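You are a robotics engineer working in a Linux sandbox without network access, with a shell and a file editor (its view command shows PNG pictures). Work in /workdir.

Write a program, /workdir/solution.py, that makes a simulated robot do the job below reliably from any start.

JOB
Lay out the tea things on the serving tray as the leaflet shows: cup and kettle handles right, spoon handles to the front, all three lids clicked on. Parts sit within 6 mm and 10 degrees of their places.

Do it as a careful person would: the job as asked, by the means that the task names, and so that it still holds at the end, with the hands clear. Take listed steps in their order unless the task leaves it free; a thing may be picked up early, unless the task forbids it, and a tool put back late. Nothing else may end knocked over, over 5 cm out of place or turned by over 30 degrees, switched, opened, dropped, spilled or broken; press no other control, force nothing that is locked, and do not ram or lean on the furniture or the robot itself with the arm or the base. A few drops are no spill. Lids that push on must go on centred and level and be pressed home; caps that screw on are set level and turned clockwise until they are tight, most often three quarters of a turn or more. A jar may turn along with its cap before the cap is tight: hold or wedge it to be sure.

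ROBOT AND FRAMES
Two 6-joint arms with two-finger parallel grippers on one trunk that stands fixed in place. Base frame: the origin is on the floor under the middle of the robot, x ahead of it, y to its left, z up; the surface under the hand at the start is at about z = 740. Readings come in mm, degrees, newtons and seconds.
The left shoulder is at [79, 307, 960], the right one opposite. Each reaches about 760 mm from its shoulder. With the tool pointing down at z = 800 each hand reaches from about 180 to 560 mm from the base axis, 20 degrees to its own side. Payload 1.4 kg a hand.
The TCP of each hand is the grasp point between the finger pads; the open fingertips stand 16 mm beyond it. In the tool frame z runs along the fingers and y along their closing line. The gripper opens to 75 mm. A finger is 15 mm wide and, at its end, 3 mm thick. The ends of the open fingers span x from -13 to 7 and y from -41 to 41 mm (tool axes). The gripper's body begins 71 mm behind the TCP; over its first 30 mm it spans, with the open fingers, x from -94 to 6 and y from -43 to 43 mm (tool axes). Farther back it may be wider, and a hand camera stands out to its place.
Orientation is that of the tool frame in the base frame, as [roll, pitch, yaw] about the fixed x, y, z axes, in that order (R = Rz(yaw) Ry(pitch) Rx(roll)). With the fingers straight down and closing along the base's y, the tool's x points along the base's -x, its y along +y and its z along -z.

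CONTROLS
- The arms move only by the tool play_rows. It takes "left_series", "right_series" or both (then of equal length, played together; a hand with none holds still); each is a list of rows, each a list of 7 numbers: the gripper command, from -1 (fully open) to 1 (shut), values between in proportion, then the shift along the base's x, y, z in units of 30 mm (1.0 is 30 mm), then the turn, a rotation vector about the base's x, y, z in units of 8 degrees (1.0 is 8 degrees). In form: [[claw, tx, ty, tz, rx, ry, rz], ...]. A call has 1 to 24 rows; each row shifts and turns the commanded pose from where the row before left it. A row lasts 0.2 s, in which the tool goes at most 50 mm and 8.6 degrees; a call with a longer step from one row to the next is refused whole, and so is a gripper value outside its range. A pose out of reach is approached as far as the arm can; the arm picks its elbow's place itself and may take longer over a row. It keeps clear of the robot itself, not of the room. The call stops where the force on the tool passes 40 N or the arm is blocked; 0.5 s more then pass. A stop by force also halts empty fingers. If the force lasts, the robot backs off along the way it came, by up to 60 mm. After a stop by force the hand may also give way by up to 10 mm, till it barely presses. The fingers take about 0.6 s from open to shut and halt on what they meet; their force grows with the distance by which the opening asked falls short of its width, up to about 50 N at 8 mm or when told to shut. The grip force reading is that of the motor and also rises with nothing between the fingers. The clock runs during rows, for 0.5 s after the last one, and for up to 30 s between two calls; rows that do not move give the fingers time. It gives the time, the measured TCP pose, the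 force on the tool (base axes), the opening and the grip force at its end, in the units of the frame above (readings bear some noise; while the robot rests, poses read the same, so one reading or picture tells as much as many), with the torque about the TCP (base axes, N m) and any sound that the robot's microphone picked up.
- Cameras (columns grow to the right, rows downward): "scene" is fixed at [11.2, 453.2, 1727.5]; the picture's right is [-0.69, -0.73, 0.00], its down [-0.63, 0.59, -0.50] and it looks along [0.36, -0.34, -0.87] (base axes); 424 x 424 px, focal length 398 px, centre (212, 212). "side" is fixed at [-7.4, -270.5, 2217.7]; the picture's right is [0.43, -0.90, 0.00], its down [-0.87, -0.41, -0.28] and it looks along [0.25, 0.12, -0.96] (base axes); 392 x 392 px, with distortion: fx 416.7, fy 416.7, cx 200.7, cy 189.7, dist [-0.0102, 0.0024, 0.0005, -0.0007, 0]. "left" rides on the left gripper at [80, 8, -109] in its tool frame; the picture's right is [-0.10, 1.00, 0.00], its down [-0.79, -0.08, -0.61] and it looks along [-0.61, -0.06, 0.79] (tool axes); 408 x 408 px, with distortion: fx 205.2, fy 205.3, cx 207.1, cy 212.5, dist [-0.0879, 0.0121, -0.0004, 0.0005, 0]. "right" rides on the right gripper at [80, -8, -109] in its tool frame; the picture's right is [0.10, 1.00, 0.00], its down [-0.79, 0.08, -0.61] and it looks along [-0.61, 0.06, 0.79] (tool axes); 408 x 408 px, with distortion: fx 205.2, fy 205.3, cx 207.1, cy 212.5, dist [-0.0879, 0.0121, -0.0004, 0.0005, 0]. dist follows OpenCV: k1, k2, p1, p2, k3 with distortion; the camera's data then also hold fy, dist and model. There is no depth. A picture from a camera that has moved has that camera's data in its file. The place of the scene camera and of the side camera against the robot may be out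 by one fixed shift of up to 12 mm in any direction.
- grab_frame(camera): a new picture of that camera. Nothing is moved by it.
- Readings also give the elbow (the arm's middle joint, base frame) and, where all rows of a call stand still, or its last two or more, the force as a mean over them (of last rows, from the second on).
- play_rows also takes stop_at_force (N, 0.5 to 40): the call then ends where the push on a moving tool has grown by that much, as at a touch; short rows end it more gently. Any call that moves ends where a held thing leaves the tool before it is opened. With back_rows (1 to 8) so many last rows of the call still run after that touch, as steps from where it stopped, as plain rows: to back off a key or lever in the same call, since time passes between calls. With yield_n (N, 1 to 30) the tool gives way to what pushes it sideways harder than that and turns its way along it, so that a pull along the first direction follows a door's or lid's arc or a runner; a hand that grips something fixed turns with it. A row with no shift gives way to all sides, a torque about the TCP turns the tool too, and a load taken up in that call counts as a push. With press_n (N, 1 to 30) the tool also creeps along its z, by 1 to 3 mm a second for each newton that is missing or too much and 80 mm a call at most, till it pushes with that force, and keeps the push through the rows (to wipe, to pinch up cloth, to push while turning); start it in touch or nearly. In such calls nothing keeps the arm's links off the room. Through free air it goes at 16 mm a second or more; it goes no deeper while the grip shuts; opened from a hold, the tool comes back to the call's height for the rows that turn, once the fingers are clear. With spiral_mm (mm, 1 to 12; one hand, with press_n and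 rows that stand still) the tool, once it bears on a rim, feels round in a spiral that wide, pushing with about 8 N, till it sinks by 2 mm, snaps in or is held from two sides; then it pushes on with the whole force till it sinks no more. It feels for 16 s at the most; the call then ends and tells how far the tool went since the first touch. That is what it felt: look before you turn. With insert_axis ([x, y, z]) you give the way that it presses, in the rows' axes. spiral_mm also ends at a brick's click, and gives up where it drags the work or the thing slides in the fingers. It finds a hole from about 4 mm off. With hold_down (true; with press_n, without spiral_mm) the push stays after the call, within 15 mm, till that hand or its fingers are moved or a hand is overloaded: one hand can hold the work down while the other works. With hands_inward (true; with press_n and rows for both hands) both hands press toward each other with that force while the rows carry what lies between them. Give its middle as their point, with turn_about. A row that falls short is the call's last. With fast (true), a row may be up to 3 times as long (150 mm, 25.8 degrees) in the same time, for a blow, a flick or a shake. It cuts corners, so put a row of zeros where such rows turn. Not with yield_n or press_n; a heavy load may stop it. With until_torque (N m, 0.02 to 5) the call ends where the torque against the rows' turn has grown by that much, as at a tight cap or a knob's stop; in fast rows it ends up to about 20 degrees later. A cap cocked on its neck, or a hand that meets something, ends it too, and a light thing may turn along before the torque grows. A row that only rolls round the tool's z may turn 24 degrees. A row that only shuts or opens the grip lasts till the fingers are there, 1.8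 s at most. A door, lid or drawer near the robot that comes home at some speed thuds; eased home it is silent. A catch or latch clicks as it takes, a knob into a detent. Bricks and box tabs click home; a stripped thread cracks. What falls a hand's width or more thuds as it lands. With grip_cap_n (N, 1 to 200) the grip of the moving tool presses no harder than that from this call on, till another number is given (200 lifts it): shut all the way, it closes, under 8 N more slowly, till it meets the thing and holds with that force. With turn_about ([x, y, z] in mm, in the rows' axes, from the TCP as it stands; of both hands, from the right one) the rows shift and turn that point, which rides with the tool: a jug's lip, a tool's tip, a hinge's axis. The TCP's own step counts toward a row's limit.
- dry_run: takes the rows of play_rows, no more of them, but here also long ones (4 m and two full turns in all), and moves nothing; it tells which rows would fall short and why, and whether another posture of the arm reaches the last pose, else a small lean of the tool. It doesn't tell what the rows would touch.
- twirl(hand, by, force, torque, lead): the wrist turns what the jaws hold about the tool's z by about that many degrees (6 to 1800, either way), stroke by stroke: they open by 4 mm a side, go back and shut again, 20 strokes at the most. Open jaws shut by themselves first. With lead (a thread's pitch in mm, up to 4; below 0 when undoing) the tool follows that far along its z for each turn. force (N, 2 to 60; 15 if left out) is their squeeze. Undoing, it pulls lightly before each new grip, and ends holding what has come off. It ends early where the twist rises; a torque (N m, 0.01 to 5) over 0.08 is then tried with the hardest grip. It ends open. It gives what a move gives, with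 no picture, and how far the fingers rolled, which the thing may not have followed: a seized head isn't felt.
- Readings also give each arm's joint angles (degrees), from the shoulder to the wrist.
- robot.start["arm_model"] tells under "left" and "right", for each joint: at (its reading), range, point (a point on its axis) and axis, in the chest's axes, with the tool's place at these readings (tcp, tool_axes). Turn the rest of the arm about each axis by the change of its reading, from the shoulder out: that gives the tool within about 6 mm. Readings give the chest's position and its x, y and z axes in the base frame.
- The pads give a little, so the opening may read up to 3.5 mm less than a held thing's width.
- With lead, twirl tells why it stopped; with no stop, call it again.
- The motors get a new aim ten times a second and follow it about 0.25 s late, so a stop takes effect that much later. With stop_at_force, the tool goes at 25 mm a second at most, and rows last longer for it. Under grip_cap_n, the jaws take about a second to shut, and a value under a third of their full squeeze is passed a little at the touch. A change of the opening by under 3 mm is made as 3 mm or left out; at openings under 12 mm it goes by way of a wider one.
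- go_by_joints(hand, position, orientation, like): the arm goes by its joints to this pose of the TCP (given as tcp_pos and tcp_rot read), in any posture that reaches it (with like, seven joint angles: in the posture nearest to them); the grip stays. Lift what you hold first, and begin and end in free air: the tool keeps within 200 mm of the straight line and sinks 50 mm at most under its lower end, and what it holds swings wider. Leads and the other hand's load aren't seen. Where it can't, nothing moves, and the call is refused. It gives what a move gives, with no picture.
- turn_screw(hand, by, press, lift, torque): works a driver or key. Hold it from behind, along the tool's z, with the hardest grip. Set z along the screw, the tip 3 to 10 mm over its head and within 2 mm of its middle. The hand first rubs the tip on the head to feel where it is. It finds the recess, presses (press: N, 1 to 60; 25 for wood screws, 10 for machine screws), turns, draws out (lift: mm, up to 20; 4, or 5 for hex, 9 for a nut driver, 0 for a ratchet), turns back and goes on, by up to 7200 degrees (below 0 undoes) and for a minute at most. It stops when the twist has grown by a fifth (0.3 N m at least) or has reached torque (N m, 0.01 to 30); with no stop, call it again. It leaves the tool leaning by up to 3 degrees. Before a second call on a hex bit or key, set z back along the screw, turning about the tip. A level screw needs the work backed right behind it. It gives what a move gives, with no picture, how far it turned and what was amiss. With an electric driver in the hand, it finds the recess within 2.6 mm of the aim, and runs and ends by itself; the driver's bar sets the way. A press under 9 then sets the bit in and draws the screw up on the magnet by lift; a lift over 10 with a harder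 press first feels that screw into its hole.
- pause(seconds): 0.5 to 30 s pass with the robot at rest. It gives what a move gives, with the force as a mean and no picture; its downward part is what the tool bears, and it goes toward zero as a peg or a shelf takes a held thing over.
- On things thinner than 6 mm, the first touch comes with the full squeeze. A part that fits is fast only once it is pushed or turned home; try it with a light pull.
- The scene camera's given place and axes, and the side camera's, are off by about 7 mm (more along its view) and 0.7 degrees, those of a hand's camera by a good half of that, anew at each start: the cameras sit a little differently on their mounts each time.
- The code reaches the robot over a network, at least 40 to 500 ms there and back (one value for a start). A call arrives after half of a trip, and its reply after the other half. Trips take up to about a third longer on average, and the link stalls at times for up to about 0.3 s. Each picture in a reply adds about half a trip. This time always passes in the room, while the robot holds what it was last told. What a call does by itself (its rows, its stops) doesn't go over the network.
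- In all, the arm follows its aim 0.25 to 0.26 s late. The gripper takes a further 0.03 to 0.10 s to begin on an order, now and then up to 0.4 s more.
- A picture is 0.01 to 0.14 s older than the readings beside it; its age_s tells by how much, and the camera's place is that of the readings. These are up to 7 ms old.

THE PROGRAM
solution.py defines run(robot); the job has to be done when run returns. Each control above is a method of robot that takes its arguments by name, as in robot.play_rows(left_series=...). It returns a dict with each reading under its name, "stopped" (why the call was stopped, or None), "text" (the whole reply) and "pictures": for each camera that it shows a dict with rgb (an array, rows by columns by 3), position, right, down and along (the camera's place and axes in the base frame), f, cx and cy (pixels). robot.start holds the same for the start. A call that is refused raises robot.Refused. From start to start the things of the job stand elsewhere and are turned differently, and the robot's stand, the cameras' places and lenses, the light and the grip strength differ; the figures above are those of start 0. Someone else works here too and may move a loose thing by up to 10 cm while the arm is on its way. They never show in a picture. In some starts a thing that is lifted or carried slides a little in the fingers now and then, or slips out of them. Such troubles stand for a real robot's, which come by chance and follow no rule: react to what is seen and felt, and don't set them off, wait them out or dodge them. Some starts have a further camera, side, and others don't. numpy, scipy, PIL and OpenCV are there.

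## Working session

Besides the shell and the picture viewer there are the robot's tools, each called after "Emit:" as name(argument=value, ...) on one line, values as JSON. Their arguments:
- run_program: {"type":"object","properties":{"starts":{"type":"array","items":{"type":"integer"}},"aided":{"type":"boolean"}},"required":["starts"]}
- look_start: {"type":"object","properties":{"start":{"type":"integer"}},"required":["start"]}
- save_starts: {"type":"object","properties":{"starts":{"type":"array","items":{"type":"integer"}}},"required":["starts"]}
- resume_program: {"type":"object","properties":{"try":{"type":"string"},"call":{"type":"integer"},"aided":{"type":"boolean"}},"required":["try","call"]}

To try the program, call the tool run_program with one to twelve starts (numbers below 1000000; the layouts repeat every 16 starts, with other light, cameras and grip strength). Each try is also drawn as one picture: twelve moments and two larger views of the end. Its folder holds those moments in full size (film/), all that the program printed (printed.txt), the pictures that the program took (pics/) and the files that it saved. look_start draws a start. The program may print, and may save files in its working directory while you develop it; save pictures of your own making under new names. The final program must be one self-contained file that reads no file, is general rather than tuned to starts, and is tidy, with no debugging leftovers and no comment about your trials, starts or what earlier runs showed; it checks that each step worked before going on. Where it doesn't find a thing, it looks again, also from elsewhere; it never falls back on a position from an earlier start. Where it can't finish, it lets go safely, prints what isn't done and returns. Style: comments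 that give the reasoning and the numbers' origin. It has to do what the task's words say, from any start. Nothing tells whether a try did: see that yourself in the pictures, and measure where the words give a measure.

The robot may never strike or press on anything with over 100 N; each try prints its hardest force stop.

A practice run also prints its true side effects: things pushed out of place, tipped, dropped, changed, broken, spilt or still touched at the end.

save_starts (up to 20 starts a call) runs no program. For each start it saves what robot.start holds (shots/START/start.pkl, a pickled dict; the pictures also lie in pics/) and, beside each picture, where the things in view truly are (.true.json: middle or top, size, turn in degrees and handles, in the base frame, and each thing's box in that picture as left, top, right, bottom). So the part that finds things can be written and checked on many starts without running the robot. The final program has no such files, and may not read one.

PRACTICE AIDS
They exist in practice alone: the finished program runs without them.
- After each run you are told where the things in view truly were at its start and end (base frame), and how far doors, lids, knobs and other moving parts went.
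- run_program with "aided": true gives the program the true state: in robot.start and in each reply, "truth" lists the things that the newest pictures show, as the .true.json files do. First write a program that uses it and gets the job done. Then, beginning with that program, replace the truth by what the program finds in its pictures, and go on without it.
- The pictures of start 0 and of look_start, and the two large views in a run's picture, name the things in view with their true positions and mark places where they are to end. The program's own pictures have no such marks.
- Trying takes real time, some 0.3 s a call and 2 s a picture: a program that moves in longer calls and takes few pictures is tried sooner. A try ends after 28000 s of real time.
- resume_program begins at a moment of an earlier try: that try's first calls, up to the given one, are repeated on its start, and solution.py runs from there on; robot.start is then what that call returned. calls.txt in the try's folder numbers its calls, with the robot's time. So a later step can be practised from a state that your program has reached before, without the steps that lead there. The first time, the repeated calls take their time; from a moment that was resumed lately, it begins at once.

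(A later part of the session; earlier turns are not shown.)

```bash
cd /workdir && cat src/p8_job.py
```

```text
# ----------------------------------------------------------------------------------------------
# The job
# ----------------------------------------------------------------------------------------------


# The leaflet's steps 2 to 6, in its order. For each place: what goes there, what that rests on, the
# height of its foot on that, and the height of the edge that it has to be lowered past.
PLAN = {
    "stand": ("stand", "tray", TRAY_FLOOR, RIB_TOP),
    "tea": ("tea tub", "tray", TRAY_FLOOR, RIB_TOP),
    "sugar": ("sugar tub", "tray", TRAY_FLOOR, RIB_TOP),
    "kettle": ("kettle", "tray", TRAY_FLOOR, RIB_TOP),
    "sugar pack": ("sugar pack", "sugar", 4, 40),
    "tea pack": ("tea pack", "tea", 4, 40),
    "napkins": ("napkin pack", "stand", 8, 56),
    "sugar lid": ("sugar lid", "sugar", 33, 40),
    "tea lid": ("tea lid", "tea", 33, 40),
    "kettle lid": ("kettle lid", "kettle", 128, 132),
    "right saucer": ("saucer", "tray", TRAY_FLOOR, RIB_TOP),
    "left saucer": ("saucer", "tray", TRAY_FLOOR, RIB_TOP),
    "coaster": ("coaster", "tray", TRAY_FLOOR, RIB_TOP),
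    "sweet": ("sweet", "tray", TRAY_FLOOR, RIB_TOP),
    "left spoon": ("spoon", "tray", TRAY_FLOOR, RIB_TOP),
    "right spoon": ("spoon", "tray", TRAY_FLOOR, RIB_TOP),
    "glass": ("glass", "coaster", 3, 13),
    "left cup": ("cup", "left saucer", 5, 9),
    "right cup": ("cup", "right saucer", 5, 9),
}
# The plainest things first: each that is found rules out a spot for the rest.
SEARCH_ORDER = ("basket", "kettle", "napkin pack", "glass", "saucer", "cup", "coaster", "kettle lid",
                "tea lid", "sugar lid", "tea pack", "sugar pack", "tea tub", "sugar tub", "stand",
                "sweet", "spoon")
# Where each arm looks round, from the tray's middle.
ROUNDS = {"left": [(230, 40), (230, 200), (150, 380), (40, 460), (-30, 380)],
          "right": [(-90, -520), (-90, -340), (60, -330), (60, -520), (220, -550), (350, -500),
                    (370, -320), (220, -350), (230, -150), (230, 0)]}
HOVER = 45.0             # the hand looks from this far above a grasp
# How far poses may be off, along and about x, y and z: that of a thing that was seen before, of one
# that has just been set down, and that of the arm itself.
STANDING = np.array([4, 4, 1.0, 0.3, 0.3, 5])
SET_DOWN = np.array([3, 3, 1.0, 1.5, 1.5, 4])
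DRIFT = np.array([2, 2, 1.0, 0.15, 0.15, 0.3])
# The same for a thing in the jaws, in the axes of in_hand: just taken, since then, and if it slides.
TAKEN = np.array([1.5, 0.7, 1.0, 1.5, 1.5, 3])
KEPT = np.array([0.5, 0.3, 0.5, 0.5, 0.7, 0.7])
SLID = np.array([3, 1, 5, 4, 6, 3])
SEEN = 0.17              # the least score at which a thing is taken to be there
NEAR, SQUARE = 4.5, 6.0  # the job's 6 mm and 10 degrees, less what one picture may be off by


class Lost(Exception):
    """A step can't be done."""


def lowered(kind, aim, planned, held):
    """The hand's pose, turned as planned, at which the held thing touches down for the pose aim.

    A leaning thing lands on its lowest point, and then falls flat about that point."""
    pose = planned @ held
    lowest = kind.skin[(kind.skin @ pose[2, :3]).argmin()]
    low = -unit(pose[2, :2]) * min(tilt_of(pose) / 8, 1) * norm(lowest[:2])
    return shift(*aim[:3, 3] + upright(pose)[:3, :2] @ low - apply(pose, (*low, lowest[2]))) @ planned


class Move:
    """One carry: an arm, its grasp in the thing's frame, and the aims that the thing may be taken
    to, each with what speaks against the rest of the way from there (the first is the goal)."""

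    def __init__(self, arm, thing, grasp, side, aims):
        self.arm, self.thing, self.kind, self.aims = arm, thing, thing.kind, aims
        self.open, self.shut = self.kind.opens[grasp, side], self.kind.shuts[grasp, side]
        self.width, self.opening = self.kind.widths[grasp], self.kind.openings[grasp]
        self.origin = thing.pose     # where it is taken from
        self.held = None             # its pose in the tool's frame, while it is in the jaws

    def gripped(self):
        return self.arm.claw > 0.9 and max(self.width - 6, 1) < self.arm.gap < self.width * 1.5 + 10


class Job:
    def __init__(self, robot):
        self.robot = robot
        self.arms = {hand: Arm(robot, hand) for hand in HANDS}
        self.kinds = make_kinds()
        # Only where to look first: the tray lies before the robot, its front toward it.
        self.tray = Thing(self.kinds["tray"], stood(335, 50, TABLE, -90))
        self.things = []
        self.board = self.kinds["board"].shape, np.eye(4)
        self.surveyed = False
        self.out = None          # the arm that is away from its rest

    def terrain(self, *without):
        def unknown(x, y):
            local = apply(inv(self.tray.pose), np.stack([x, y, x], -1))
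            return (abs(local[..., :2]) > (230, 165)).any(-1) | (self.tray not in self.things)
        return Terrain([t for t in self.things if t not in without], None if self.surveyed else unknown)

    def travel(self, arm, goal, terrain, gap=OPEN, carried=None, rest=3):
        if self.out not in (arm, None):
            self.park(self.out, terrain)
        self.out = arm
        arm.sync()
        legs = route(arm, terrain, goal, max(gap, arm.gap), carried)
        if carried is None:
            arm.follow(*legs, speed=75, rest=rest, claw=1 - 2 * gap / OPEN)
        else:
            arm.follow(*legs, speed=40, rest=rest)

    def park(self, arm, terrain):
        side = np.sign(BASE[arm.hand][1])
        self.out = None
        self.travel(arm, shift(300, side * 440, 1010) @ tool(side * 30, 18), terrain, rest=0)
        self.out = None

    # -- getting to know the arms and the table

    def calibrate(self):
        """Let each camera see the tray's outlines from postures as unlike as possible."""
        sightings = []
        self.park(self.arms["left"], self.terrain())
        for arm in self.arms.values():
            tried = []
            while sum(s[0] is arm for s in sightings) < 12 and len(tried) < 20:
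                terrain, known = self.terrain(), any(s[0] is arm for s in sightings)
                aside = (70 * np.cos(2.4 * len(tried)), 40 * np.sin(2.4 * len(tried)), 0)
                poses, q, steep = viewpoints(arm, terrain, apply(self.tray.pose, aside),
                                             (200, 260, 330) if known else (330,))
                if known:
                    choice = norm((q[:, None] - tried) * (2, 2, 1.5, 1, 1.3, 0.6)).min(1).argmax()
                else:
                    choice = (steep - abs(q[:, 5]) / 500).argmax()
                tried.append(q[choice])
                self.travel(arm, poses[choice], terrain)
                view = arm.look()
                seen = camera_from_tray(view, self.tray.pose, *(
                    (30, 6) if known else (60, 9) if sightings else (160, 24)))
                if seen is None:
                    continue
                if not sightings:
                    T = view.pose @ inv(seen[0])
                    self.tray.pose = stood(*T[:2, 3], TABLE, yaw_of(T))
                    self.things.append(self.tray)
                sightings.append((arm, view.state, *seen))
                self.tray.pose, _ = calibrate(sightings, self.tray.pose)

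    def look_round(self, arm, targets, distances):
        """A picture of each target, from as steeply above as the arm can."""
        terrain, views = self.terrain(), []
        for target in targets:
            poses, q, steep = viewpoints(arm, terrain, np.array([*target, TABLE]), distances)
            if len(q):
                self.travel(arm, poses[(steep - norm(q - arm.q) / 1200).argmax()], terrain)
                views.append(arm.look())
        return views

    def ground(self, xy):
        """The height of what a thing would stand on there."""
        for thing in self.things:
            if thing.kind.name in ("tray", "basket") and thing.covers(np.array([*xy, TABLE])):
                return TABLE + (TRAY_FLOOR if thing is self.tray else 4)
        return TABLE

    def find_leaflet(self, views):
        """It stands square to the table, some 300 mm behind the tray's middle."""
        kind, (x, y) = self.kinds["leaflet"], self.tray.pose[:2, 3]
        near = best_views(views, np.array([x + 340, y, TABLE + 60]))
        fits = [fit([(kind.shape, stood(x + dx, y + dy, TABLE, -90))], near, [], (20, 20, 1, 0.2, 0.2, 2),
                    window=window((18, 3), (21, 3), None, None, None, (3, 1.5)))
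                for dx in (285, 320) for dy in range(-90, 151, 30)]
        self.things.append(Thing(kind, max(fits, key=lambda entry: entry[1])[0]))

    def find_missing(self, views):
        for name in SEARCH_ORDER:
            kind = self.kinds[name]
            missing = kind.count - sum(thing.kind is kind for thing in self.things)
            if missing:
                taken = [thing for thing in self.things if thing.kind.name != "basket"]
                found = find(kind, views, (500, 0), (360, 700), self.ground, self.others(), taken)
                self.things += [thing for score, thing in found[:missing] if score > SEEN]

    def survey(self):
        views = []
        for hand in ("left", "right"):
            views += self.look_round(self.arms[hand], self.tray.pose[:2, 3] + ROUNDS[hand],
                                     (300, 350, 400, 460))
        self.find_leaflet(views)
        self.find_missing(views)
        self.surveyed = True

    # -- planning

    def at(self, place):
        return self.tray if place == "tray" else next(t for t in self.things if t.place == place)

    def goal(self, place):
        """The pose that the leaflet gives the thing of this place."""
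        name, host, foot, _ = PLAN[place]
        if host == "tray":
            return self.tray.pose @ shift(*{**RINGS, **FRAMES}[place][:2], foot)
        T = self.at(host).pose @ shift(z=foot)
        return stood(*T[:3, 3], yaw_of(self.tray.pose)) if name == "cup" else T

    def stagings(self, kind, terrain):
        """Poses, well spread, in which a thing can stand for a while on bare table or tray."""
        right = min(t.pose[1, 3] for t in self.things)
        spots = np.array(list(itertools.product(range(230, 620, 12), np.arange(
            right + 20, self.tray.pose[1, 3] + 200, 12))))
        ground = np.array([self.ground(xy) for xy in spots])
        points, poses = kind.shape.surface(12), []
        for yaw in np.arange(0, kind.period or 1, 30) + yaw_of(self.tray.pose):
            placed = np.c_[spots, ground][:, None] + apply(turn(2, yaw), points)
            near = terrain.near[terrain.cells(placed)]
            # The foot needs 5 mm of flat ground around it; more room is the better.
            clear = (near < np.maximum(ground[:, None] + 1, placed[..., 2] - 4)[..., None]).all(1)
            room = clear.sum(1) * clear[:, 2]
            while room.max() > 0:
                k = room.argmax()
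                poses.append(stood(*spots[k], ground[k], yaw))
                room[norm(spots - spots[k]) < (110 if kind.period else 60)] = 0
        return poses

    def choose(self, thing, goal):
        """The first carry of the easiest way to the goal: directly, or with rests for a new grasp."""
        kind, terrain, arms = thing.kind, self.terrain(thing), list(self.arms.values())
        plain = ~kind.skew

        def costs(pose, grasps, gaps, some):
            table = np.full((2, *grasps.shape[:2]), np.inf)
            table[:, some] = [rate(arm, terrain, pose @ grasps[some], gaps[some, None], kind.entry)
                              for arm in arms]
            return table + kind.costs[:, None] / 2

        def as_skew(table):
            # A skew grasp ends like the plain one that it is listed after.
            return table[:, np.maximum.accumulate(np.arange(len(plain)) * plain)]

        start = costs(thing.pose, kind.opens, kind.openings, np.ones_like(plain))
        start = np.where(kind.skew[:, None], start + kind.costs[:, None] / 2, start)
        aims, onward = [shift(z=kind.drop) @ goal], np.zeros(1)
        ends = [as_skew(costs(aims[0], kind.shuts, kind.loose, plain))]
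        if (start.min(2) + ends[0].min(2))[:, plain].min() > 6:
            aims += self.stagings(kind, terrain)
            ends += [as_skew(costs(pose, kind.opens, kind.openings, plain)) for pose in aims[1:]]
            least = np.array([table.min(2).ravel() for table in ends])
            hops = np.array([(row + least).min(1) for row in least]) + 3
            onward = hops[:, 0]
            onward[0] = 0
            onward = np.minimum(onward, (hops + onward).min(1))
        total = start.min(2) + np.array(ends).min(3) + onward[:, None, None]
        if not np.isfinite(total.min()):
            return np.inf, None
        _, hand, grasp = np.unravel_index(total.argmin(), total.shape)
        return total.min(), Move(arms[hand], thing, grasp, start[hand, grasp].argmin(),
                                 list(zip(aims, onward)))

    def destination(self, move):
        """The aim, turned as suits the arm, for the thing as it is now held; and if it is the goal."""
        poses = np.array([pose for pose, _ in move.aims])[:, None] @ move.kind.turns
        gaps = np.where(np.arange(len(poses)), move.opening, loosened(move.width))
        cost = rate(move.arm, self.terrain(move.thing), poses @ move.shut, gaps[:, None],
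                    move.kind.entry, slack=2.5)
        cost += np.array([onward for _, onward in move.aims])[:, None]
        if not np.isfinite(cost.min()):
            raise Blocked("there is no room for the hand")
        k, spin = np.unravel_index(cost.argmin(), cost.shape)
        return poses[k, spin], k == 0

    # -- keeping track

    def others(self, *without):
        return [self.board] + [thing.body for thing in self.things if thing not in without]

    def on_tray(self):
        return [self.tray] + [thing for thing in self.things if thing.place]

    def square_up(self, view, near, *without):
        """Correct the view's pose so that the tray and what is on it show where they are known to be.

        Gives what is left of the arm's errors in this posture, close to the pose near."""
        scene = [thing for thing in self.on_tray() if thing not in without
                 and (thing is self.tray or norm(thing.pose[:2, 3] - near[:2, 3]) < 130)]
        pose, score, count = fit([thing.body for thing in scene], [view], self.others(*scene), DRIFT,
                                 shift(*near[:3, 3]), window((4.5, 1.5), (4.5, 1.5), *[None] * 4))
        drift = pose @ inv(self.tray.pose) if score > 0.2 and count > 20 else np.eye(4)
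        view.pose, view.tcp = inv(drift) @ view.pose, inv(drift) @ view.tcp
        return drift

    def spot(self, thing, views, spread, reach=6.0):
        """The thing's pose as the views show it, near where it should be; None if it isn't there."""
        kind, others = thing.kind, self.others(thing)
        pose, score, count = fit([thing.body], views, others, spread, window=around(kind, reach))
        return pose if score * (1 + likeness(kind.shape, pose, views, others)) / 2 > SEEN else None

    def look_for(self, thing, last):
        """Find a thing that isn't where it was: near the point last, and then farther off."""
        thing.place, views = None, []
        for radius, count, needed in ((70, 3, 1.5 * SEEN), (170, 5, SEEN), (300, 7, SEEN)):
            for angle in np.arange(count) * 2 * np.pi / count:
                target = last[:2] + radius * np.array([np.cos(angle), np.sin(angle)])
                views += self.look_round(self.arms["left" if target[1] > 60 else "right"], [target],
                                         (280, 340, 400, 460))
            taken = [t for t in self.things if t.kind.name not in ("basket", "tray") and t is not thing]
            found = find(thing.kind, views, last[:2], (radius + 70,) * 2, self.ground,
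                         self.others(thing), taken)
            if found and found[0][0] > needed:
                thing.pose = found[0][1].pose
                return
        self.things.remove(thing)
        raise Lost(f"the {thing.kind.name} is nowhere to be seen")

    def in_hand(self, move, view, spread):
        """Find how the thing lies in the jaws: as expected, unless a slide explains the view better.

        The axes are the level line in the pads, the closing line and the third, about upright."""
        across = view.tcp[:3, 1]
        level = unit(np.cross(across, (0, 0, 1)))
        frame = view.tcp @ shift(-3, 0, 8)
        frame[:3, :3] = np.c_[level, across, np.cross(level, across)]
        expected, others = view.tcp @ move.held, self.others(move.thing)

        def tried(pose, spread, reach):
            return fit([(move.kind.shape, pose)], [view], others, spread, frame,
                       window(*zip(reach, (1.5, 1.5, 1.5, 3, 3, 3))))[:2]

        # A saucer droops from its rim; other things swing about the closing line.
        swings = turn(0, (-24, -12, 0, 12, 24)) if move.kind.entry else turn(1, (-14, 0, 14))
        steady = tried(expected, spread, 2 * spread)
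        slid = max((tried(frame @ swing @ inv(frame) @ expected, SLID, (6, 1.5, 9, 6, 6, 3))
                    for swing in swings), key=lambda entry: entry[1])
        move.thing.pose = slid[0] if slid[1] > 1.1 * steady[1] + 0.04 else steady[0]
        move.held = inv(view.tcp) @ move.thing.pose

    def amiss(self, thing, place):
        """How far the thing is from sitting in the place; up to 1 is good enough."""
        off = inv(self.goal(place)) @ thing.pose
        return max(norm(off[:3, 3]) / NEAR, tilt_of(off) / SQUARE,
                   abs(wrap(yaw_of(off), thing.kind.period or 1)) / SQUARE)

    # -- handling

    def reach_for(self, arm, pose, rise, point, entry=0.0):
        """Go down to the pose, settling on the way where nothing is touched yet: rise above it.

        The point of the tool is what has to go in exactly."""
        before = shift(z=rise) @ backed(pose, entry)
        arm.follow(line(arm, arm.pose, shift(z=7) @ before), speed=20, rest=1)
        arm.follow(line(arm, shift(z=7) @ before, before), speed=7, rest=1)
        arm.settle(before, 0.9, point)
        return line(arm, before, pose, 6)

    def back_off(self, arm, entry=0.0, height=HOVER):
        start = arm.pose
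        out = backed(start, entry)
        legs = [line(arm, start, out, 6)] if entry else []
        up = line(arm, out, shift(z=height) @ out, 8)
        arm.follow(*legs, up[:np.argmin(np.r_[leeway(up) > 0, False])], speed=14, rest=3)

    def take(self, move):
        arm, thing, kind = move.arm, move.thing, move.kind
        self.travel(arm, shift(z=HOVER) @ backed(thing.pose @ move.open, kind.entry), self.terrain(),
                    move.opening)
        pose = self.spot(thing, [arm.look()], STANDING)
        if pose is None:
            raise Blocked("it isn't there")
        thing.pose, thing.place = pose, None
        grasp = pose @ move.open
        tips = apply(grasp, hand_solids(move.opening)[0][0])[:, 2].min()
        rise = 1 if kind.entry else pose[2, 3] + kind.shape.high[2] + 3 - tips
        arm.follow(self.reach_for(arm, grasp, rise, (0, 0, 12), kind.entry), speed=7, rest=1, touch=True)
        arm.settle(grasp, 1.6, height=0.8, tries=2, touch=True)
        before = arm.pose
        arm.grip(0, 6, grip_cap_n=kind.squeeze)
        if not move.gripped():
            raise Blocked("the jaws missed it")
        spread = TAKEN
        if kind.entry:
            move.held = hanging(inv(pose) @ before)
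        else:
            # The jaws have centred the thing, and have turned it some way into line with them.
            middle, skew = apply(move.shut, (-3, 0, 8)), wrap(yaw_of(move.open) - yaw_of(move.shut))
            held = inv(arm.pose) @ pose
            move.held = shift(y=-apply(held, middle)[1]) @ held @ about(middle, turn(2, 0.7 * skew))
            spread = TAKEN + abs(skew) * np.array([0.05, 0, 0, 0, 0, 0.25])
        move.origin = pose @ move.open @ inv(move.shut)
        arm.load = kind.weight
        self.back_off(arm)
        if not move.gripped():
            raise Blocked("it slipped out")
        self.in_hand(move, arm.look(), spread)
        if not kind.entry:
            move.shut, move.width = inv(move.held), max(move.width, arm.gap)

    def lower(self, move, aim, host, rise):
        """From over the aim: line the held thing up with it, or with the thing host that it goes
        on, and lower it. Gives the aim as the arm has it, and how much too high the thing stays."""
        arm, kind, view = move.arm, move.kind, move.arm.look()
        self.in_hand(move, view, KEPT)
        drift = self.square_up(view, aim, move.thing)
        if host:
            pose = self.spot(host, [view], SET_DOWN * (1, 1, 0.7, 0.3, 0.3, 1))
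            if pose is not None:
                aim, host.pose = pose @ inv(host.pose) @ aim, pose
        aim = drift @ aim
        planned = aim @ move.shut
        if not kind.entry:
            # Turn the hand so that the thing stands straight, however it has slid.
            planned = nudge([0, 0, 0, *between(planned @ move.held, aim)[3:] * (1, 1, bool(kind.period))]) @ planned
        pose = lowered(kind, aim, planned, move.held)
        way = self.reach_for(arm, shift(z=-1) @ pose, rise + 4, move.held[:3, 3])
        # Without the lead that bears its weight, the thing is sure to come down.
        arm.load = 0.0
        arm.follow(way, speed=7, rest=1, touch=True)
        return aim, arm.pose[2, 3] - pose[2, 3]

    def put(self, move, aim, place=None):
        """Set the held thing down at the pose aim. Gives whether a lid was heard to snap on."""
        arm, thing, kind = move.arm, move.thing, move.kind
        _, host, foot, mouth = PLAN[place] if place else (None, "tray", 0, 3)
        host, rise = None if host == "tray" else self.at(host), max(mouth - foot - kind.drop * bool(place), 0)
        lid = bool(place) and place.endswith("lid")
        self.travel(arm, shift(z=rise + 22) @ lowered(kind, aim, aim @ move.shut, move.held),
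                    self.terrain(thing), arm.gap, apply(move.held, kind.bulk))
        arm.heard, aim = "", inv(host.pose) @ aim if host else aim
        for left in range(3, -1, -1):
            reached, high = self.lower(move, host.pose @ aim if host else aim, host, rise)
            if (arm.press((8, 15, 22, 28)) if lid else high < 4.5 or kind.entry) or not left:
                break
            arm.load = kind.weight
            self.back_off(arm, height=rise + 22 - high)
        self.let_go(move, reached, loosened(move.width) if place else move.opening)
        view = arm.look()
        thing.pose = shift(z=-kind.drop * bool(place)) @ (host.pose @ aim if host else aim)
        self.square_up(view, thing.pose, thing)
        pose = self.spot(thing, [view], SET_DOWN)
        if pose is None:
            self.look_for(thing, thing.middle)
        else:
            thing.pose = pose
        return "snap" in arm.heard

    def let_go(self, move, aim, opening):
        arm, kind = move.arm, move.kind
        if kind.entry:
            # The saucer's far side is down already. A light grip is a hinge that lets the rest down.
            pose, leaning = arm.pose, arm.pose @ move.held
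            rim = unit(apply(inv(move.held), (-3, 0, 0)) * (1, 1, 0)) * SAUCER_RIM[0] + (0, 0, SAUCER_RIM[1])
            flat = stood(*aim[:3, 3], yaw_of(leaning))
            spread = 14 * np.tan(np.radians(min(tilt_of(leaning), 40)))     # by which it pries the jaws
            way = apply(flat, rim) - apply(leaning, rim) + pad_normal(pose) * spread / 2
            arm.grip(0, 2, grip_cap_n=3)
            arm.follow(line(arm, pose, shift(*way) @ pose, 4), speed=5, touch=True)
        arm.grip(opening)
        move.held = None
        self.back_off(arm, kind.entry)

    def recover(self, move):
        """After a carry has gone wrong: set the thing back if it is still held, else find it anew."""
        arm, where = move.arm, move.arm.pose[:3, 3]
        arm.troubles.append(arm.q)
        if move.held is not None and move.gripped():
            arm.load = move.kind.weight
            self.back_off(arm, height=25)
            self.put(move, move.origin)
            return
        if move.held is not None:
            move.thing.pose = stood(*where[:2], self.ground(where[:2]), yaw_of(move.thing.pose))
        arm.load, move.held = 0.0, None
        arm.grip(max(move.opening, arm.gap))
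        self.back_off(arm, move.kind.entry)
        self.look_for(move.thing, move.thing.middle)

    def lay(self, place):
        """Bring a thing to the place, carry by carry, until a picture shows that it sits there."""
        name = PLAN[place][0]
        for attempt in range(10):
            options = [self.choose(thing, self.goal(place)) for thing in self.things
                       if thing.kind.name == name and not thing.place]
            move = min(options, key=lambda option: option[0], default=(0, None))[1]
            if move is None:
                raise Lost(f"no way to bring the {name}")
            try:
                self.take(move)
                aim, final = self.destination(move)
                snapped = self.put(move, aim, place if final else None)
            except Blocked:
                self.recover(move)
                continue
            if final and (snapped if name.endswith("lid") else self.amiss(move.thing, place) < 1):
                move.thing.place = place
                return
        raise Lost(f"the {name} won't sit")
```

```bash
cd /workdir && cat src/p2_arm.py && cat dev.py mkdev.py
```

```text
# ----------------------------------------------------------------------------------------------
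# Pictures
# ----------------------------------------------------------------------------------------------


# Brightness and two colour differences; these count for more, as shadows leave them alone.
OPPONENT = np.array([[1 / 3, 1 / 3, 1 / 3], [1.1, -1.1, 0], [0.45, 0.45, -0.9]], np.float32).T


def hand_solids(gap):
    """The two fingers, the body, the wrist, its motor, the camera and its rod, in the tool frame.

    Each is a stack of rectangles. The task's figures are filled in from pictures that one hand
    took of the other."""
    def stack(*levels):
        return np.array([[(x0, y0, z), (x1, y0, z), (x1, y1, z), (x0, y1, z)]
                         for z, x0, x1, y0, y1 in levels], float)

    def block(z, x, half):
        return stack(*[(level, *x, -half, half) for level in z])

    finger = stack((16, -11.5, 5.5, 0, 3), (0, -24, 6, 0, 7), (-20, -44, 6, 0, 13),
                   (-40, -68, 6, 0, 19), (-54, -94, 6, 0, 23), (-64, -94, 6, 0, 25)) + (0, gap / 2, 0)
    return [finger, finger * (1, -1, 1), block((-64, -89), (-94, 6), 43),
            block((-89, -195), (-72, -16), 28), block((-89, -115), (-94, -70), 16),
            stack((-107, 88, 90, -21, 21), (-122, 72, 103, -21, 21), (-137, 85, 87, -21, 21)),
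            block((-119, -129), (-15, 72), 10)]


class View:
    """A picture, with the pose of the camera that took it (x right, y down, z along)."""

    def __init__(self, picture, pose, gap=None):
        self.rgb = np.asarray(picture["rgb"], np.float32)
        self.lab = cv2.GaussianBlur(self.rgb, (0, 0), 0.5) @ OPPONENT
        self.pose, self.gap = pose, gap
        self.focal = np.array([picture["f"], picture.get("fy", picture["f"])])
        self.centre = np.array([picture["cx"], picture["cy"]]) - 0.5   # as pixel indices
        self.dist = np.asarray(picture.get("dist", np.zeros(5)), float)

    @property
    def eye(self):
        return self.pose[:3, 3]

    def project(self, points):
        """Pixel columns and rows of points; those behind the camera land far off the picture."""
        p = (points - self.eye) @ self.pose[:3, :3]
        depth = np.maximum(p[..., 2], 1.0)
        x, y = np.clip(p[..., 0] / depth, -3, 3), np.clip(p[..., 1] / depth, -3, 3)
        k1, k2, p1, p2, k3 = self.dist
        r2 = x * x + y * y
        gain = 1 + r2 * (k1 + r2 * (k2 + r2 * k3))
        return np.stack([x * gain + 2 * p1 * x * y + p2 * (r2 + 2 * x * x),
                         y * gain + p1 * (r2 + 2 * y * y) + 2 * p2 * x * y],
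                        -1) * self.focal + self.centre

    def mask_hand(self, tcp):
        """Note how far each pixel is from the camera's own gripper and from the picture's border."""
        clear = np.pad(np.ones(np.array(self.rgb.shape[:2]) - 2, np.uint8), 1)
        for solid in hand_solids(self.gap)[:3]:
            uv = self.project(apply(tcp, solid.reshape(-1, 3))).astype(np.float32)
            cv2.fillConvexPoly(clear, np.round(cv2.convexHull(uv)).astype(np.int32), 0)
        clear[int(self.project(apply(tcp, (0, 0, -68)))[1]):] = 0
        self.room = cv2.distanceTransform(clear, cv2.DIST_L2, 3)

    def free(self, uv):
        return sample(self.room, uv)


def sample(image, uv, outside=0.0):
    """The image's values at the pixel places uv (any shape), interpolated."""
    flat = np.asarray(uv, np.float32).reshape(-1, 2)
    count = len(flat)
    padded = np.zeros((-(-max(count, 1) // 1024) * 1024, 2), np.float32)
    padded[:count] = flat
    got = cv2.remap(image, padded.reshape(-1, 1024, 2), None, cv2.INTER_LINEAR,
                    borderValue=(outside,) * 4)
    return got.reshape((-1,) + image.shape[2:])[:count].reshape(uv.shape[:-1] + image.shape[2:])


def robust_fit(residual, x, scale, spread, rounds=4):
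    """Gauss-Newton under a Cauchy loss, x held near zero by the given spreads.

    Gives the solution and its information matrix."""
    x = np.array(x, float)
    prior = np.diag(1 / np.square(spread))
    for _ in range(rounds):
        r = residual(x)
        J = np.stack([(residual(x + 0.01 * e) - r) / 0.01 for e in np.eye(len(x))], 1)
        w = 1 / (scale ** 2 + r ** 2)
        info = (J.T * w) @ J + prior
        x -= np.linalg.solve(info, (J.T * w) @ r + prior @ x)
    return x, info


# ----------------------------------------------------------------------------------------------
# The arms: true poses from the readings, and moves that allow for the soft, sticky joints
# ----------------------------------------------------------------------------------------------

# A joint that slides one way (+1 or -1) under a torque (N m) trails its command by so many degrees:
# way * (a + b * |torque|) + c * torque + d. Each row has a, b, c, d for one joint, from stepping it;
# the spreads are how much these differ from arm to arm.
TRAIL = np.array([[0.27, 0, 0, 0], [0.2, 0.13, 0, 0.1], [0.1, 0.15, 0, 0], [0.65, 0.1, -1.0, 0],
                  [0.5, 2.5, -0.5, 0], [0.55, 0, 0, 0]])
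TRAIL_SPREAD = np.array([[0.1, 0, 0, 0.05], [0.2, 0.03, 0.04, 0.2], [0.2, 0.04, 0.06, 0.2],
                         [0.2, 0.2, 0.5, 0.2], [0.15, 0.8, 0.8, 0.1], [0.15, 0.8, 0.8, 0.1]])
STICK = np.array([0.43, 1.43, 0.98, 0.68, 0.78, 0.73])   # about the most that friction holds, degrees
STIFF = np.radians([80e3, 80e3, 80e3, 20e3, 10e3, 10e3])   # N mm per degree, from pressing on the table
# What the readings miss, from pictures of the tray in many postures: a link yields under its own
# weight (degrees per N m), and stays behind its motor by a share of the trail.
SAG = np.array([0.0, 0.06, 0.0, 0.55, 0.3, 0.0])
LASH = np.array([0.45, 0.04, 0.01, 0.03, 0.15, 0.11])
# The rest differs at each start and is calibrated: six joint offsets, the camera's shift and turn
# on its mount, and the shift and tilt of the arm's foot. These are the spreads they show.
ERROR_SPREAD = np.array([0.8, 0.3, 0.3, 1.8, 1.8, 1.9, 2.5, 2, 2, 0.3, 0.4, 0.8, 6, 4, 2, 0.4, 0.9])
OPEN = 75.0


def mount_of(hand):
    """The hand camera in the tool frame, as the task gives it."""
    s = 1 if hand == "left" else -1
    along, right = unit(np.array([-0.6092, -0.0597 * s, 0.7908])), np.array([-0.0975 * s, 0.9952, 0])
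    down = unit(np.cross(along, right))
    T = shift(80.0, 7.9 * s, -109.7)
    T[:3, :3] = np.c_[np.cross(down, along), down, along]
    return T


def weight_torques(F, load=0.0):
    """Rough torque (N m) at each joint of the links' weight (in kg below) and of a load (N)."""
    at = [f[..., :3, 3] for f in F]
    hand = at[6] - 35 * F[6][..., :3, 0] - 90 * F[6][..., :3, 2]
    loads = ((0, at[0]), (1.2, (at[1] + at[2]) / 2), (0.85, (at[2] + at[3]) / 2),
             (0.45, (at[3] + at[4]) / 2), (0.35, at[4]), (0.6, hand), (load / 9.81, at[6]))
    axes = (F[0][..., :3, 2], F[1][..., :3, 1], F[2][..., :3, 1], F[3][..., :3, 1],
            -F[4][..., :3, 0], -F[5][..., :3, 2])
    torques = []
    for j, axis in enumerate(axes):
        lever = sum(mass * (middle - at[j]) for mass, middle in loads[j:]) * 9.81e-3
        torques.append(axis[..., 1] * lever[..., 0] - axis[..., 0] * lever[..., 1])
    return np.stack(torques, -1)


class Friction:
    """Learns one joint's trail (a Gaussian process). Cases are rows of angle, way, torque and load."""

    def __init__(self, joint):
        self.mean, self.spread = TRAIL[joint], TRAIL_SPREAD[joint]
        self.cases, self.misses, self.weights = np.zeros((0, 4)), np.zeros(0), np.zeros(0)

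    @staticmethod
    def terms(cases):
        _, way, torque, _ = cases.T
        return np.c_[way, way * abs(torque), torque, np.ones(len(cases))]

    def likeness(self, cases):
        """The gears add a ripple: about 0.17 degrees that last for 8, and 0.12 that last for 0.4."""
        apart = cases[:, None] - self.cases
        ripple = sum(size ** 2 * np.exp(-(apart[..., 0] / length) ** 2 / 2)
                     for size, length in ((0.17, 8), (0.12, 0.4)))
        same_load = apart[..., 3] == 0
        return (self.terms(cases) * self.spread ** 2 @ self.terms(self.cases).T
                + same_load * ((apart[..., 1] == 0) * ripple + (0.12 * cases[:, 3:]) ** 2))

    def learn(self, case, trail):
        self.cases = np.vstack([self.cases, case])[-90:]
        self.misses = np.r_[self.misses, trail - self.terms(self.cases[-1:]) @ self.mean][-90:]
        # The older a case, the less it tells of the present posture.
        noise = 0.05 ** 2 + 0.2 ** 2 * (1 - 0.8 ** np.arange(len(self.misses))[::-1])
        self.weights = np.linalg.solve(self.likeness(self.cases) + np.diag(noise), self.misses)

    def trail(self, cases):
        return self.terms(cases) @ self.mean + self.likeness(cases) @ self.weights


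class Blocked(Exception):
    """A move ended early, or didn't have its effect."""


class Arm:
    def __init__(self, robot, hand):
        self.robot, self.hand = robot, hand
        self.errors = np.zeros(len(ERROR_SPREAD))
        self.claw = -1.0
        self.load = 0.0                  # weight in the hand, N
        self.way = np.zeros(6)           # the direction in which each joint last moved
        self.frictions = [Friction(joint) for joint in range(6)]
        self.q = None
        self.heard = ""
        self.troubles = []               # postures in which something has gone wrong
        self.read(robot.start)
        self.aim = self.q.copy()         # the commanded joint angles
        self.aim_known = False

    def read(self, reply):
        h = self.hand
        q = (np.delete(reply[h + "_joint angles"], 2) - STRAIGHT) * SENSE[h]
        if self.q is not None:
            self.way = np.where(abs(q - self.q) > 0.15, np.sign(q - self.q), self.way)
        self.q = q
        self.reading = shift(*reply[h + "_tcp_pos"])
        self.reading[:3, :3] = Rotation.from_euler("xyz", reply[h + "_tcp_rot"], True).as_matrix()
        self.gap = reply[h + "_finger_gap"]
        self.force = np.array(reply.get(h + "_mean force", reply[h + "_contact_force"]))
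        self.heard += reply.get("heard") or ""
        self.reply = reply

    # -- where the hand truly is

    def true(self, q, trail=0.0, errors=None):
        """The TCP's true pose at the read joint angles q."""
        e = self.errors if errors is None else errors
        q = q + e[:6] + SAG * weight_torques(links(self.hand, q)) - LASH * trail
        foot = BASE[self.hand]
        return shift(*foot) @ nudge([*e[12:17], 0]) @ shift(*-foot) @ forward(self.hand, q)

    def solve(self, T):
        """The readings at which the TCP truly is at T."""
        e, foot = self.errors, BASE[self.hand]
        q = inverse(self.hand, shift(*foot) @ inv(nudge([*e[12:17], 0])) @ shift(*-foot) @ T)
        return q - e[:6] - SAG * weight_torques(links(self.hand, q))

    def mount(self, errors=None):
        e = self.errors if errors is None else errors
        T = mount_of(self.hand)
        T[:3, 3] += e[6:9]
        T[:3, :3] = nudge([0, 0, 0, *e[9:12]])[:3, :3] @ T[:3, :3]
        return T

    def state(self, reading=None):
        """What true_from needs to know of this moment."""
        trail = np.clip(self.aim - self.q, -STICK, STICK)
        return self.q, trail, self.reading if reading is None else reading

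    def true_from(self, state, errors=None):
        # The joint readings are rounded, so they only supply the correction to the read pose.
        q, trail, reading = state
        return self.true(q, trail, errors) @ inv(forward(self.hand, q)) @ reading

    @property
    def pose(self):
        return self.true_from(self.state())

    def look(self):
        picture = self.robot.grab_frame(camera=self.hand)["pictures"][self.hand]
        told = shift(*picture["position"])
        told[:3, :3] = Rotation.from_matrix(
            np.c_[picture["right"], picture["down"], picture["along"]]).as_matrix()
        state = self.state(told @ inv(mount_of(self.hand)))
        view = View(picture, self.true_from(state) @ self.mount(), self.gap)
        view.state, view.tcp, view.arm = state, self.true_from(state), self
        view.mask_hand(view.tcp)
        return view

    # -- moving

    def sync(self):
        """Make the commanded pose known again: go_by_joints sets it outright. Only in free air."""
        if not self.aim_known:
            aim = np.clip(self.q + self.give(self.q), Q_MIN + 1, Q_MAX - 1)
            T = forward(self.hand, aim)
            try:
                self.read(self.robot.go_by_joints(
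                    hand=self.hand, position=T[:3, 3].tolist(),
                    orientation=Rotation.from_matrix(T[:3, :3]).as_euler("xyz", True).tolist()))
                self.aim, self.aim_known = aim, True
            except self.robot.Refused:
                pass

    def give(self, q, push=(0.0, 0.0, 0.0)):
        """How far the command has to lead the joints to bear the load and to push (N) as well."""
        return jacobian(self.hand, q)[:3].T @ np.add(push, (0, 0, self.load)) * np.degrees(1) / STIFF

    def cases(self, q, way):
        q = np.reshape(q, (-1, 6))
        F = links(self.hand, q)
        return np.stack(np.broadcast_arrays(q, way, weight_torques(F, self.load), self.load), -1)

    def commands(self, q, way):
        """The commands that bring the joints to the angles q as they slide the given ways.

        One that is to stay put (way 0) keeps most of its present trail, a little inside its slack."""
        def lead(cases):
            return [self.give(row) for row in cases[..., 0]] + np.stack(
                [friction.trail(cases[:, j]) for j, friction in enumerate(self.frictions)], 1)
        now = np.clip(self.aim - self.q - lead(self.cases(self.q, 0)), -0.6 * STICK, 0.6 * STICK)
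        return q + lead(self.cases(q, way)) + 0.7 * now * np.equal(way, 0)

    def learn(self, way, beyond=0.0):
        """Note the trail of the joints that have just slid; those that stuck need more (beyond)."""
        trail = self.aim - self.q - self.give(self.q) + way * beyond
        for j in np.flatnonzero(way):
            self.frictions[j].learn(self.cases(self.q, way)[0, j], trail[j])

    def play(self, aims, rest=0, claw=None, pushing=False, **options):
        """Lead the command through the joint angles aims, one row each, then rest some rows."""
        if not np.isfinite(aims).all():
            raise Blocked("out of reach")
        steps = [self.aim]
        for aim in np.clip(np.reshape(aims, (-1, 6)), Q_MIN + 0.3, Q_MAX - 0.3):
            off = between(forward(self.hand, steps[-1]), forward(self.hand, aim))
            count = int(max(norm(off[:3]) / 130, norm(off[3:]) / 22)) + 1
            steps += list(np.linspace(steps[-1], aim, count + 1)[1:])
        steps += [steps[-1]] * rest
        self.claw = self.claw if claw is None else claw
        for first in range(0, len(steps) - 1, 24):
            some = np.array(steps[first:first + 25])
            poses = forward(self.hand, some)
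            rows = np.array([[self.claw, *between(a, b) / (30, 30, 30, 8, 8, 8)]
                             for a, b in zip(poses, poses[1:])])
            if norm(rows[:, 1:4]).max() > 1.6 or norm(rows[:, 4:]).max() > 1.05:
                options = dict(options, fast=True)
            reply = self.robot.play_rows(**{self.hand + "_series": rows.tolist()}, **options)
            self.read(reply)
            self.aim = some[-1]
            short = not pushing and abs(self.aim - self.q - self.give(self.q))[:3].max() > 6
            if reply["stopped"] or short:
                self.aim, self.aim_known = self.commands(self.q, self.way)[0], False
                raise Blocked(reply["stopped"] or "the arm fell short")

    def follow(self, *legs, speed=45.0, rest=2, claw=None, touch=False):
        """Move through legs of joint angles at speed mm a row, easing off at the end of each.

        A move that may end in touch with something tells nothing about the joints."""
        path, start = [], self.q
        for leg in legs:
            corners = np.vstack([start, leg])
            if not np.isfinite(corners).all():
                raise Blocked("out of reach")
            fine = np.vstack([start] + [np.linspace(a, b, int(abs(b - a).max() / 5) + 2)[1:]
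                                        for a, b in zip(corners, corners[1:])])
            places = forward(self.hand, fine)[:, :3, 3]
            # A degree of any joint is timed like 5 mm.
            length = np.r_[0, np.cumsum(np.maximum(norm(np.diff(places, axis=0)),
                                                   5 * abs(np.diff(fine, axis=0)).max(1)) + 1e-6)]
            if length[-1] < 0.3:
                continue
            count = int(np.ceil(length[-1] / speed)) + 1
            pace = np.minimum(1, np.minimum(np.arange(count) + 1, (count - np.arange(count)) / 1.3) / 2)
            marks = np.cumsum(pace) / pace.sum() * length[-1]
            path += list(np.stack([np.interp(marks, length, fine[:, j]) for j in range(6)], 1))
            start = fine[-1]
        if not path:
            return self.play([], max(rest, 1), claw)
        # A joint is led only once it has 0.15 degrees to go; till then it is left inside its slack.
        ways, held, way, last, run = [], [], np.zeros(6), self.q, np.zeros(6)
        for q in path:
            step = np.where((abs(q - last) > 0.15) | ((q - last) * way > 0), q - last, 0)
            run = np.where(step * run < 0, step, run + step)
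            way, last = np.where(step != 0, np.sign(step), way), last + step
            ways.append(way)
            held.append(last)
        self.play(self.commands(held, ways), rest, claw)
        self.way = np.where(way != 0, way, self.way)
        if not touch:
            self.learn(way * (abs(run) > 0.7))

    def settle(self, T, within=0.8, point=(0, 0, 12), height=0.4, tries=6, touch=False):
        """Creep until a point of the tool is where the true pose T has it. Gives the miss, in mm.

        A joint sticks and then slips by some 0.15 degrees, so only those are moved that gain more
        than they scatter. A millimetre of height counts as height, a degree as 0.5 mm."""
        weights = np.array([1, 1, height, 0.5, 0.5, 0.5])
        for attempt in range(tries + 1):
            off = weights * between(self.pose @ shift(*point), T @ shift(*point))
            if norm(off) < within or attempt == tries:
                return norm(off)
            J = jacobian(self.hand, self.q)
            J[:3] += np.radians(np.cross(J[3:].T, T[:3, :3] @ point)).T
            J, options = weights[:, None] * J, []
            for chosen in np.array(list(itertools.product((0, 1), repeat=6)))[1:]:
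                A = J * chosen
                step = np.linalg.solve(A.T @ A + 0.02 * np.eye(6), A.T @ off)
                scatter = np.where(step * self.way > 0, 0.13, 0.2)
                options.append((np.square(off - J @ step).sum() + np.square(scatter * A).sum(), step))
            step, before = min(options, key=lambda option: option[0])[1], self.q
            self.play(self.commands(self.q + step, np.sign(step)), rest=1)
            if not touch:
                self.learn(np.sign(step), 0.12 * ((self.q - before) * np.sign(step) < 0.05))

    def press(self, forces):
        """Push straight down with each of the forces (N) in turn, till a snap is heard; then ease off."""
        start, q = self.aim, self.q
        for force in forces:
            if "snap" not in self.heard:
                lead = self.give(q, (0, 0, -force)) - self.give(q)
                self.play(np.linspace(self.aim, start + lead, 4)[1:], 1, pushing=True)
        self.play(np.linspace(self.aim, start, 4)[1:], 1, pushing=True)
        return "snap" in self.heard

    def grip(self, opening, rest=3, **options):
        self.play([], rest, 1 - 2 * opening / OPEN, **options)

# ======================= development wrapper =======================
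import pickle,time,base64,traceback,zlib
RESUME=None
PLACES=None
class Spy:
    def __init__(s,robot,n=0): s.r=robot;s.n=n;s.start=robot.start;s.Refused=robot.Refused;s.t=0;s.truth={};s.last=None
    def __getattr__(s,name):
        f=getattr(s.r,name)
        def g(**k):
            s.n+=1;r=f(**k);s.t=r.get('t',s.t)
            for t in r.get('truth') or []: s.truth.setdefault(t['name'],{});s.last=r['truth']
            snd=r.get("heard")
            if r.get('stopped') or snd: L(f'   !! {name} stopped={r.get("stopped")} {snd}')
            return r
        return g
_log=open('log.txt','w');SPY=None;VIEWS=[]
def L(*a): print(f'[{SPY.n} {SPY.t:.0f}s]',*a,file=_log,flush=True)
def R(v,d=1): return np.round(np.asarray(v,float),d).tolist()
def describe(G):
    z=G[:3,2];return f"tilt {np.degrees(np.arccos(-z[2]))*(1 if G[2,0]<=0 else -1):.0f} at {np.round(G[:3,3]).astype(int).tolist()}"
_look=Arm.look
def look(arm):
    v=_look(arm);v.i=len(VIEWS)
    VIEWS.append(dict(tag='run',h=arm.hand,rgb=v.rgb.astype(np.uint8),pose=v.pose,tcp=v.tcp,state=v.state,gap=v.gap,n=SPY.n,truth=SPY.last,fits=[],pic=dict(f=v.focal[0],fy=v.focal[1],cx=v.centre[0]+.5,cy=v.centre[1]+.5,dist=v.dist)));return v
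Arm.look=look
_fit=fit;QUIET=[True];SC=[]
nm=lambda sh:next(k for k,v in JOB.kinds.items() if v.shape is sh)
def fit(bodies,views,others,spread,frame=None,window=None):
    r=_fit(bodies,views,others,spread,frame,window)
    SC.append(r[1])
    if not QUIET[0]:
        F=bodies[0][1] if frame is None else frame
        d=between(np.eye(4),inv(F)@r[0]@inv(bodies[0][1])@F)
        L(f'   fit v{[v.i for v in views]} {nm(bodies[0][0])} d={R(d)} s={r[1]:.2f} n={r[2]:.0f}')
        for v in views: VIEWS[v.i]['fits'].append(dict(bodies=[(nm(a),b) for a,b in bodies],others=[(nm(a),b) for a,b in others],spread=spread,frame=frame,pose=r[0],score=r[1]))
    return r
_find=find
def find(kind,*a):
    q=QUIET[0];QUIET[0]=True;r=_find(kind,*a);QUIET[0]=q
    if not q: L('   find',kind.name,[(round(s,2),R(t.pose[:2,3],0)) for s,t in r[:3]])
    return r
_settle=Arm.settle
def settle(arm,T,*a,**k):
    n=SPY.n;b=between(arm.pose,T);r=_settle(arm,T,*a,**k);L(f'   settle {R(b[:3])} -> {R(between(arm.pose,T))} in {SPY.n-n}');return r
Arm.settle=settle
_grip=Arm.grip
def grip(arm,o,*a,**k):
    b=arm.pose;_grip(arm,o,*a,**k);L(f'   grip {o:.0f} gap {arm.gap:.1f} F {arm.reply[arm.hand+"_grip_force"]:.0f} moved {R(between(b,arm.pose)[:3])}')
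Arm.grip=grip
TN={'kettle':'kettle','glass':'glass','napkin pack':'napkin pack','coaster':'coaster','stand':'napkin stand','saucer':'saucer','cup':'cup','spoon':'spoon','tea tub':'tea tub','sugar tub':'sugar tub','tea pack':'bag pack','sugar pack':'sachet','tray':'tray'}
def truly(job,place):
    T=getattr(SPY,'last',None);name=PLAN[place][0]
    if not T or name not in TN: return ''
    for t in T:
        if 'tray' in t['name']: job._tt=stood(*t['centre'][:2],TABLE,t['yaw'])
    if not hasattr(job,'_tt'): return ''
    p=place
    while PLAN[p][1]!='tray': p=PLAN[p][1]
    G=job._tt@shift(*{**RINGS,**FRAMES}[p][:2]);o=[]
    for t in T:
        if TN[name] in t['name']:
            P=stood(*t['centre'][:2],t['foot_top_z'][0],t['yaw'])@shift({'kettle':-22.5,'cup':-13.3}.get(name,0));D=inv(G)@P
            o.append((norm(D[:2,3]),f"TRUE {R(D[:2,3])} yaw {wrap(yaw_of(D),job.kinds[name].period or 1):.1f} z {R(np.array(t['foot_top_z'])-TABLE)} tilt {t.get('tilt',0)}"))
    return min(o)[1] if o else ''
FR=[]
_follow=Arm.follow
def follow(arm,*legs,**k):
    q0=arm.q
    try: _follow(arm,*legs,**k)
    finally:
        if len(legs[-1]): FR.append(dict(h=arm.hand,q0=q0,to=np.array(legs[-1][-1]),q=arm.q,aim=arm.aim,way=arm.way,load=arm.load,speed=k.get('speed',45),touch=k.get('touch',False),n=SPY.n))
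    if k.get('touch'): L(f'   reached, left {R(between(forward(arm.hand,arm.q),forward(arm.hand,legs[-1][-1])))} F {R(arm.force,0)}')
Arm.follow=follow
_press=Arm.press
def press(arm,*a):
    b=arm.pose;n=SPY.n;r=_press(arm,*a);L(f'   press {r} in {SPY.n-n-1} moved {R(between(b,arm.pose)[:3])}');return r
Arm.press=press
class Dev(Job):
    def take(s,move):
        thing=move.thing;L(f'  take {thing.kind.name} at {R(thing.pose[:3,3],0)} {move.arm.hand} {describe(thing.pose@move.open)} open {move.opening:.0f} skew {abs(move.open-move.shut).max()>0}');return Job.take(s,move)
    def put(s,move,aim,*a):
        L(f'  put {R(aim[:3,3],0)} {describe(aim@move.shut)}');r=Job.put(s,move,aim,*a)
        L(f'   stands {R(between(np.eye(4),inv(s.goal(a[0]) if a and a[0] else aim)@move.thing.pose@min(move.kind.turns,key=lambda T:abs(wrap(yaw_of(inv(s.goal(a[0]) if a and a[0] else aim)@move.thing.pose@T))))))}');return r
    def lower(s,move,*a):
        r=Job.lower(s,move,*a);L(f'   high {r[1]:.1f}');return r
    def in_hand(s,move,view,spread):
        h=move.held;q=QUIET[0];QUIET[0]=True;SC.clear();Job.in_hand(s,move,view,spread);QUIET[0]=q
        W=view.tcp;c=apply(W,(-3,0,8));d=between(W@h@inv(W@h)@shift(*c),W@move.held@inv(W@h)@shift(*c))
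        VIEWS[view.i]['fits'].append(dict(bodies=[(move.kind.name,W@h)],others=[(nm(a),b) for a,b in s.others(move.thing)],spread=spread,frame=None,pose=W@move.held,score=SC[0],held=h))
        L(f'   in_hand v{view.i} d={R(d)} s={SC[0]:.2f}/{max(SC[1:]):.2f} gap {move.arm.gap:.1f} lean {tilt_of(W@move.held):.0f}')
    def recover(s,move):
        import sys;L('  RECOVER',repr(sys.exc_info()[1]),'gap',move.arm.gap);return Job.recover(s,move)
    def look_for(s,thing,*a):
        L('  LOOK FOR',thing.kind.name);return Job.look_for(s,thing,*a)
    def lay(s,place):
        s.checkpoint(place);L(f'{place.upper()} cpu {time.process_time():.0f}')
        try: return Job.lay(s,place)
        finally: L(f' = {place}',truly(s,place))
    def survey(s):
        QUIET[0]=True;Job.survey(s);QUIET[0]=False;L('survey',len(s.things))
    def checkpoint(s,tag):
        st=dict(n=SPY.n,things=[(t.kind.name,t.pose,t.place) for t in s.things],out=s.out and s.out.hand,
            arms={h:{k:({a:b for a,b in v.items() if a not in('pictures','text','truth')} if k=='reply' else v) for k,v in vars(a).items() if k not in('robot','frictions')}|dict(fr=[vars(f) for f in a.frictions]) for h,a in s.arms.items()})
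        CHECK.setdefault(tag,pickle.dumps(st));pickle.dump(CHECK,open('check.pkl','wb'))
CHECK={}
def dev_job(robot):
    global SPY,JOB
    SPY=Spy(robot)
    if RESUME:
        st=pickle.loads(zlib.decompress(base64.b64decode(RESUME)));SPY.n=st['n']
        SPY.start={**st['arms']['left']['reply'],**st['arms']['right']['reply']}
    JOB=job=Dev(SPY)
    for t in robot.start.get('truth') or []:
        if 'tray' in t['name']: job._tt=stood(*t['centre'][:2],TABLE,t['yaw'])
    if RESUME:
        job.things=[]
        for a,P,pl in st['things']: job.things.append(Thing(job.kinds[a],P));job.things[-1].place=pl
        job.tray=job.things[0];job.surveyed=True;job.out=job.arms.get(st['out']);QUIET[0]=False
        for h in HANDS:
            for f,v in zip(job.arms[h].frictions,st['arms'][h].pop('fr')): vars(f).update(v)
            vars(job.arms[h]).update(st['arms'][h])
    return job
def dev_end(job):
    pickle.dump(dict(log=VIEWS,fr=FR,errors={h:job.arms[h].errors for h in HANDS},tray=job.tray.pose),open('log.pkl','wb'))
    print('cpu',round(time.process_time()))
def run(robot):
    job=dev_job(robot)
    try:
        if not RESUME: job.calibrate();job.survey()
        for place in PLACES or PLAN:
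            if not any(t.place==place for t in job.things):
                try: job.lay(place)
                except (Blocked,Lost) as e:
                    L('FAILED',place,repr(e));print('FAILED',place,repr(e))
                    if isinstance(e,Blocked): break
        job.checkpoint('end')
    except Exception: L(traceback.format_exc());print('crash')
    finally: dev_end(job)
"""mkdev.py [run:place] [places=a,b] [extra.py]"""
import sys,glob,pickle,base64,zlib,ast
s=''.join(open(f).read() for f in sorted(glob.glob('/workdir/src/p[1-8]_*.py')));d=open('/workdir/dev.py').read()
for a in sys.argv[1:]:
    if a.startswith('places='): d=d.replace('PLACES=None','PLACES='+repr(a[7:].split(',')))
    elif a.endswith('.py'): d+=open(a).read()
    else:
        r,p=a.split(':');b=pickle.load(open(f'/workdir/runs/{r}/check.pkl','rb'))[p]
        d=d.replace('RESUME=None','RESUME='+repr(base64.b64encode(zlib.compress(b))));print('resume',r,'call',pickle.loads(b)['n'])
ast.parse(s+d);open('/workdir/solution.py','w').write(s+d)
```

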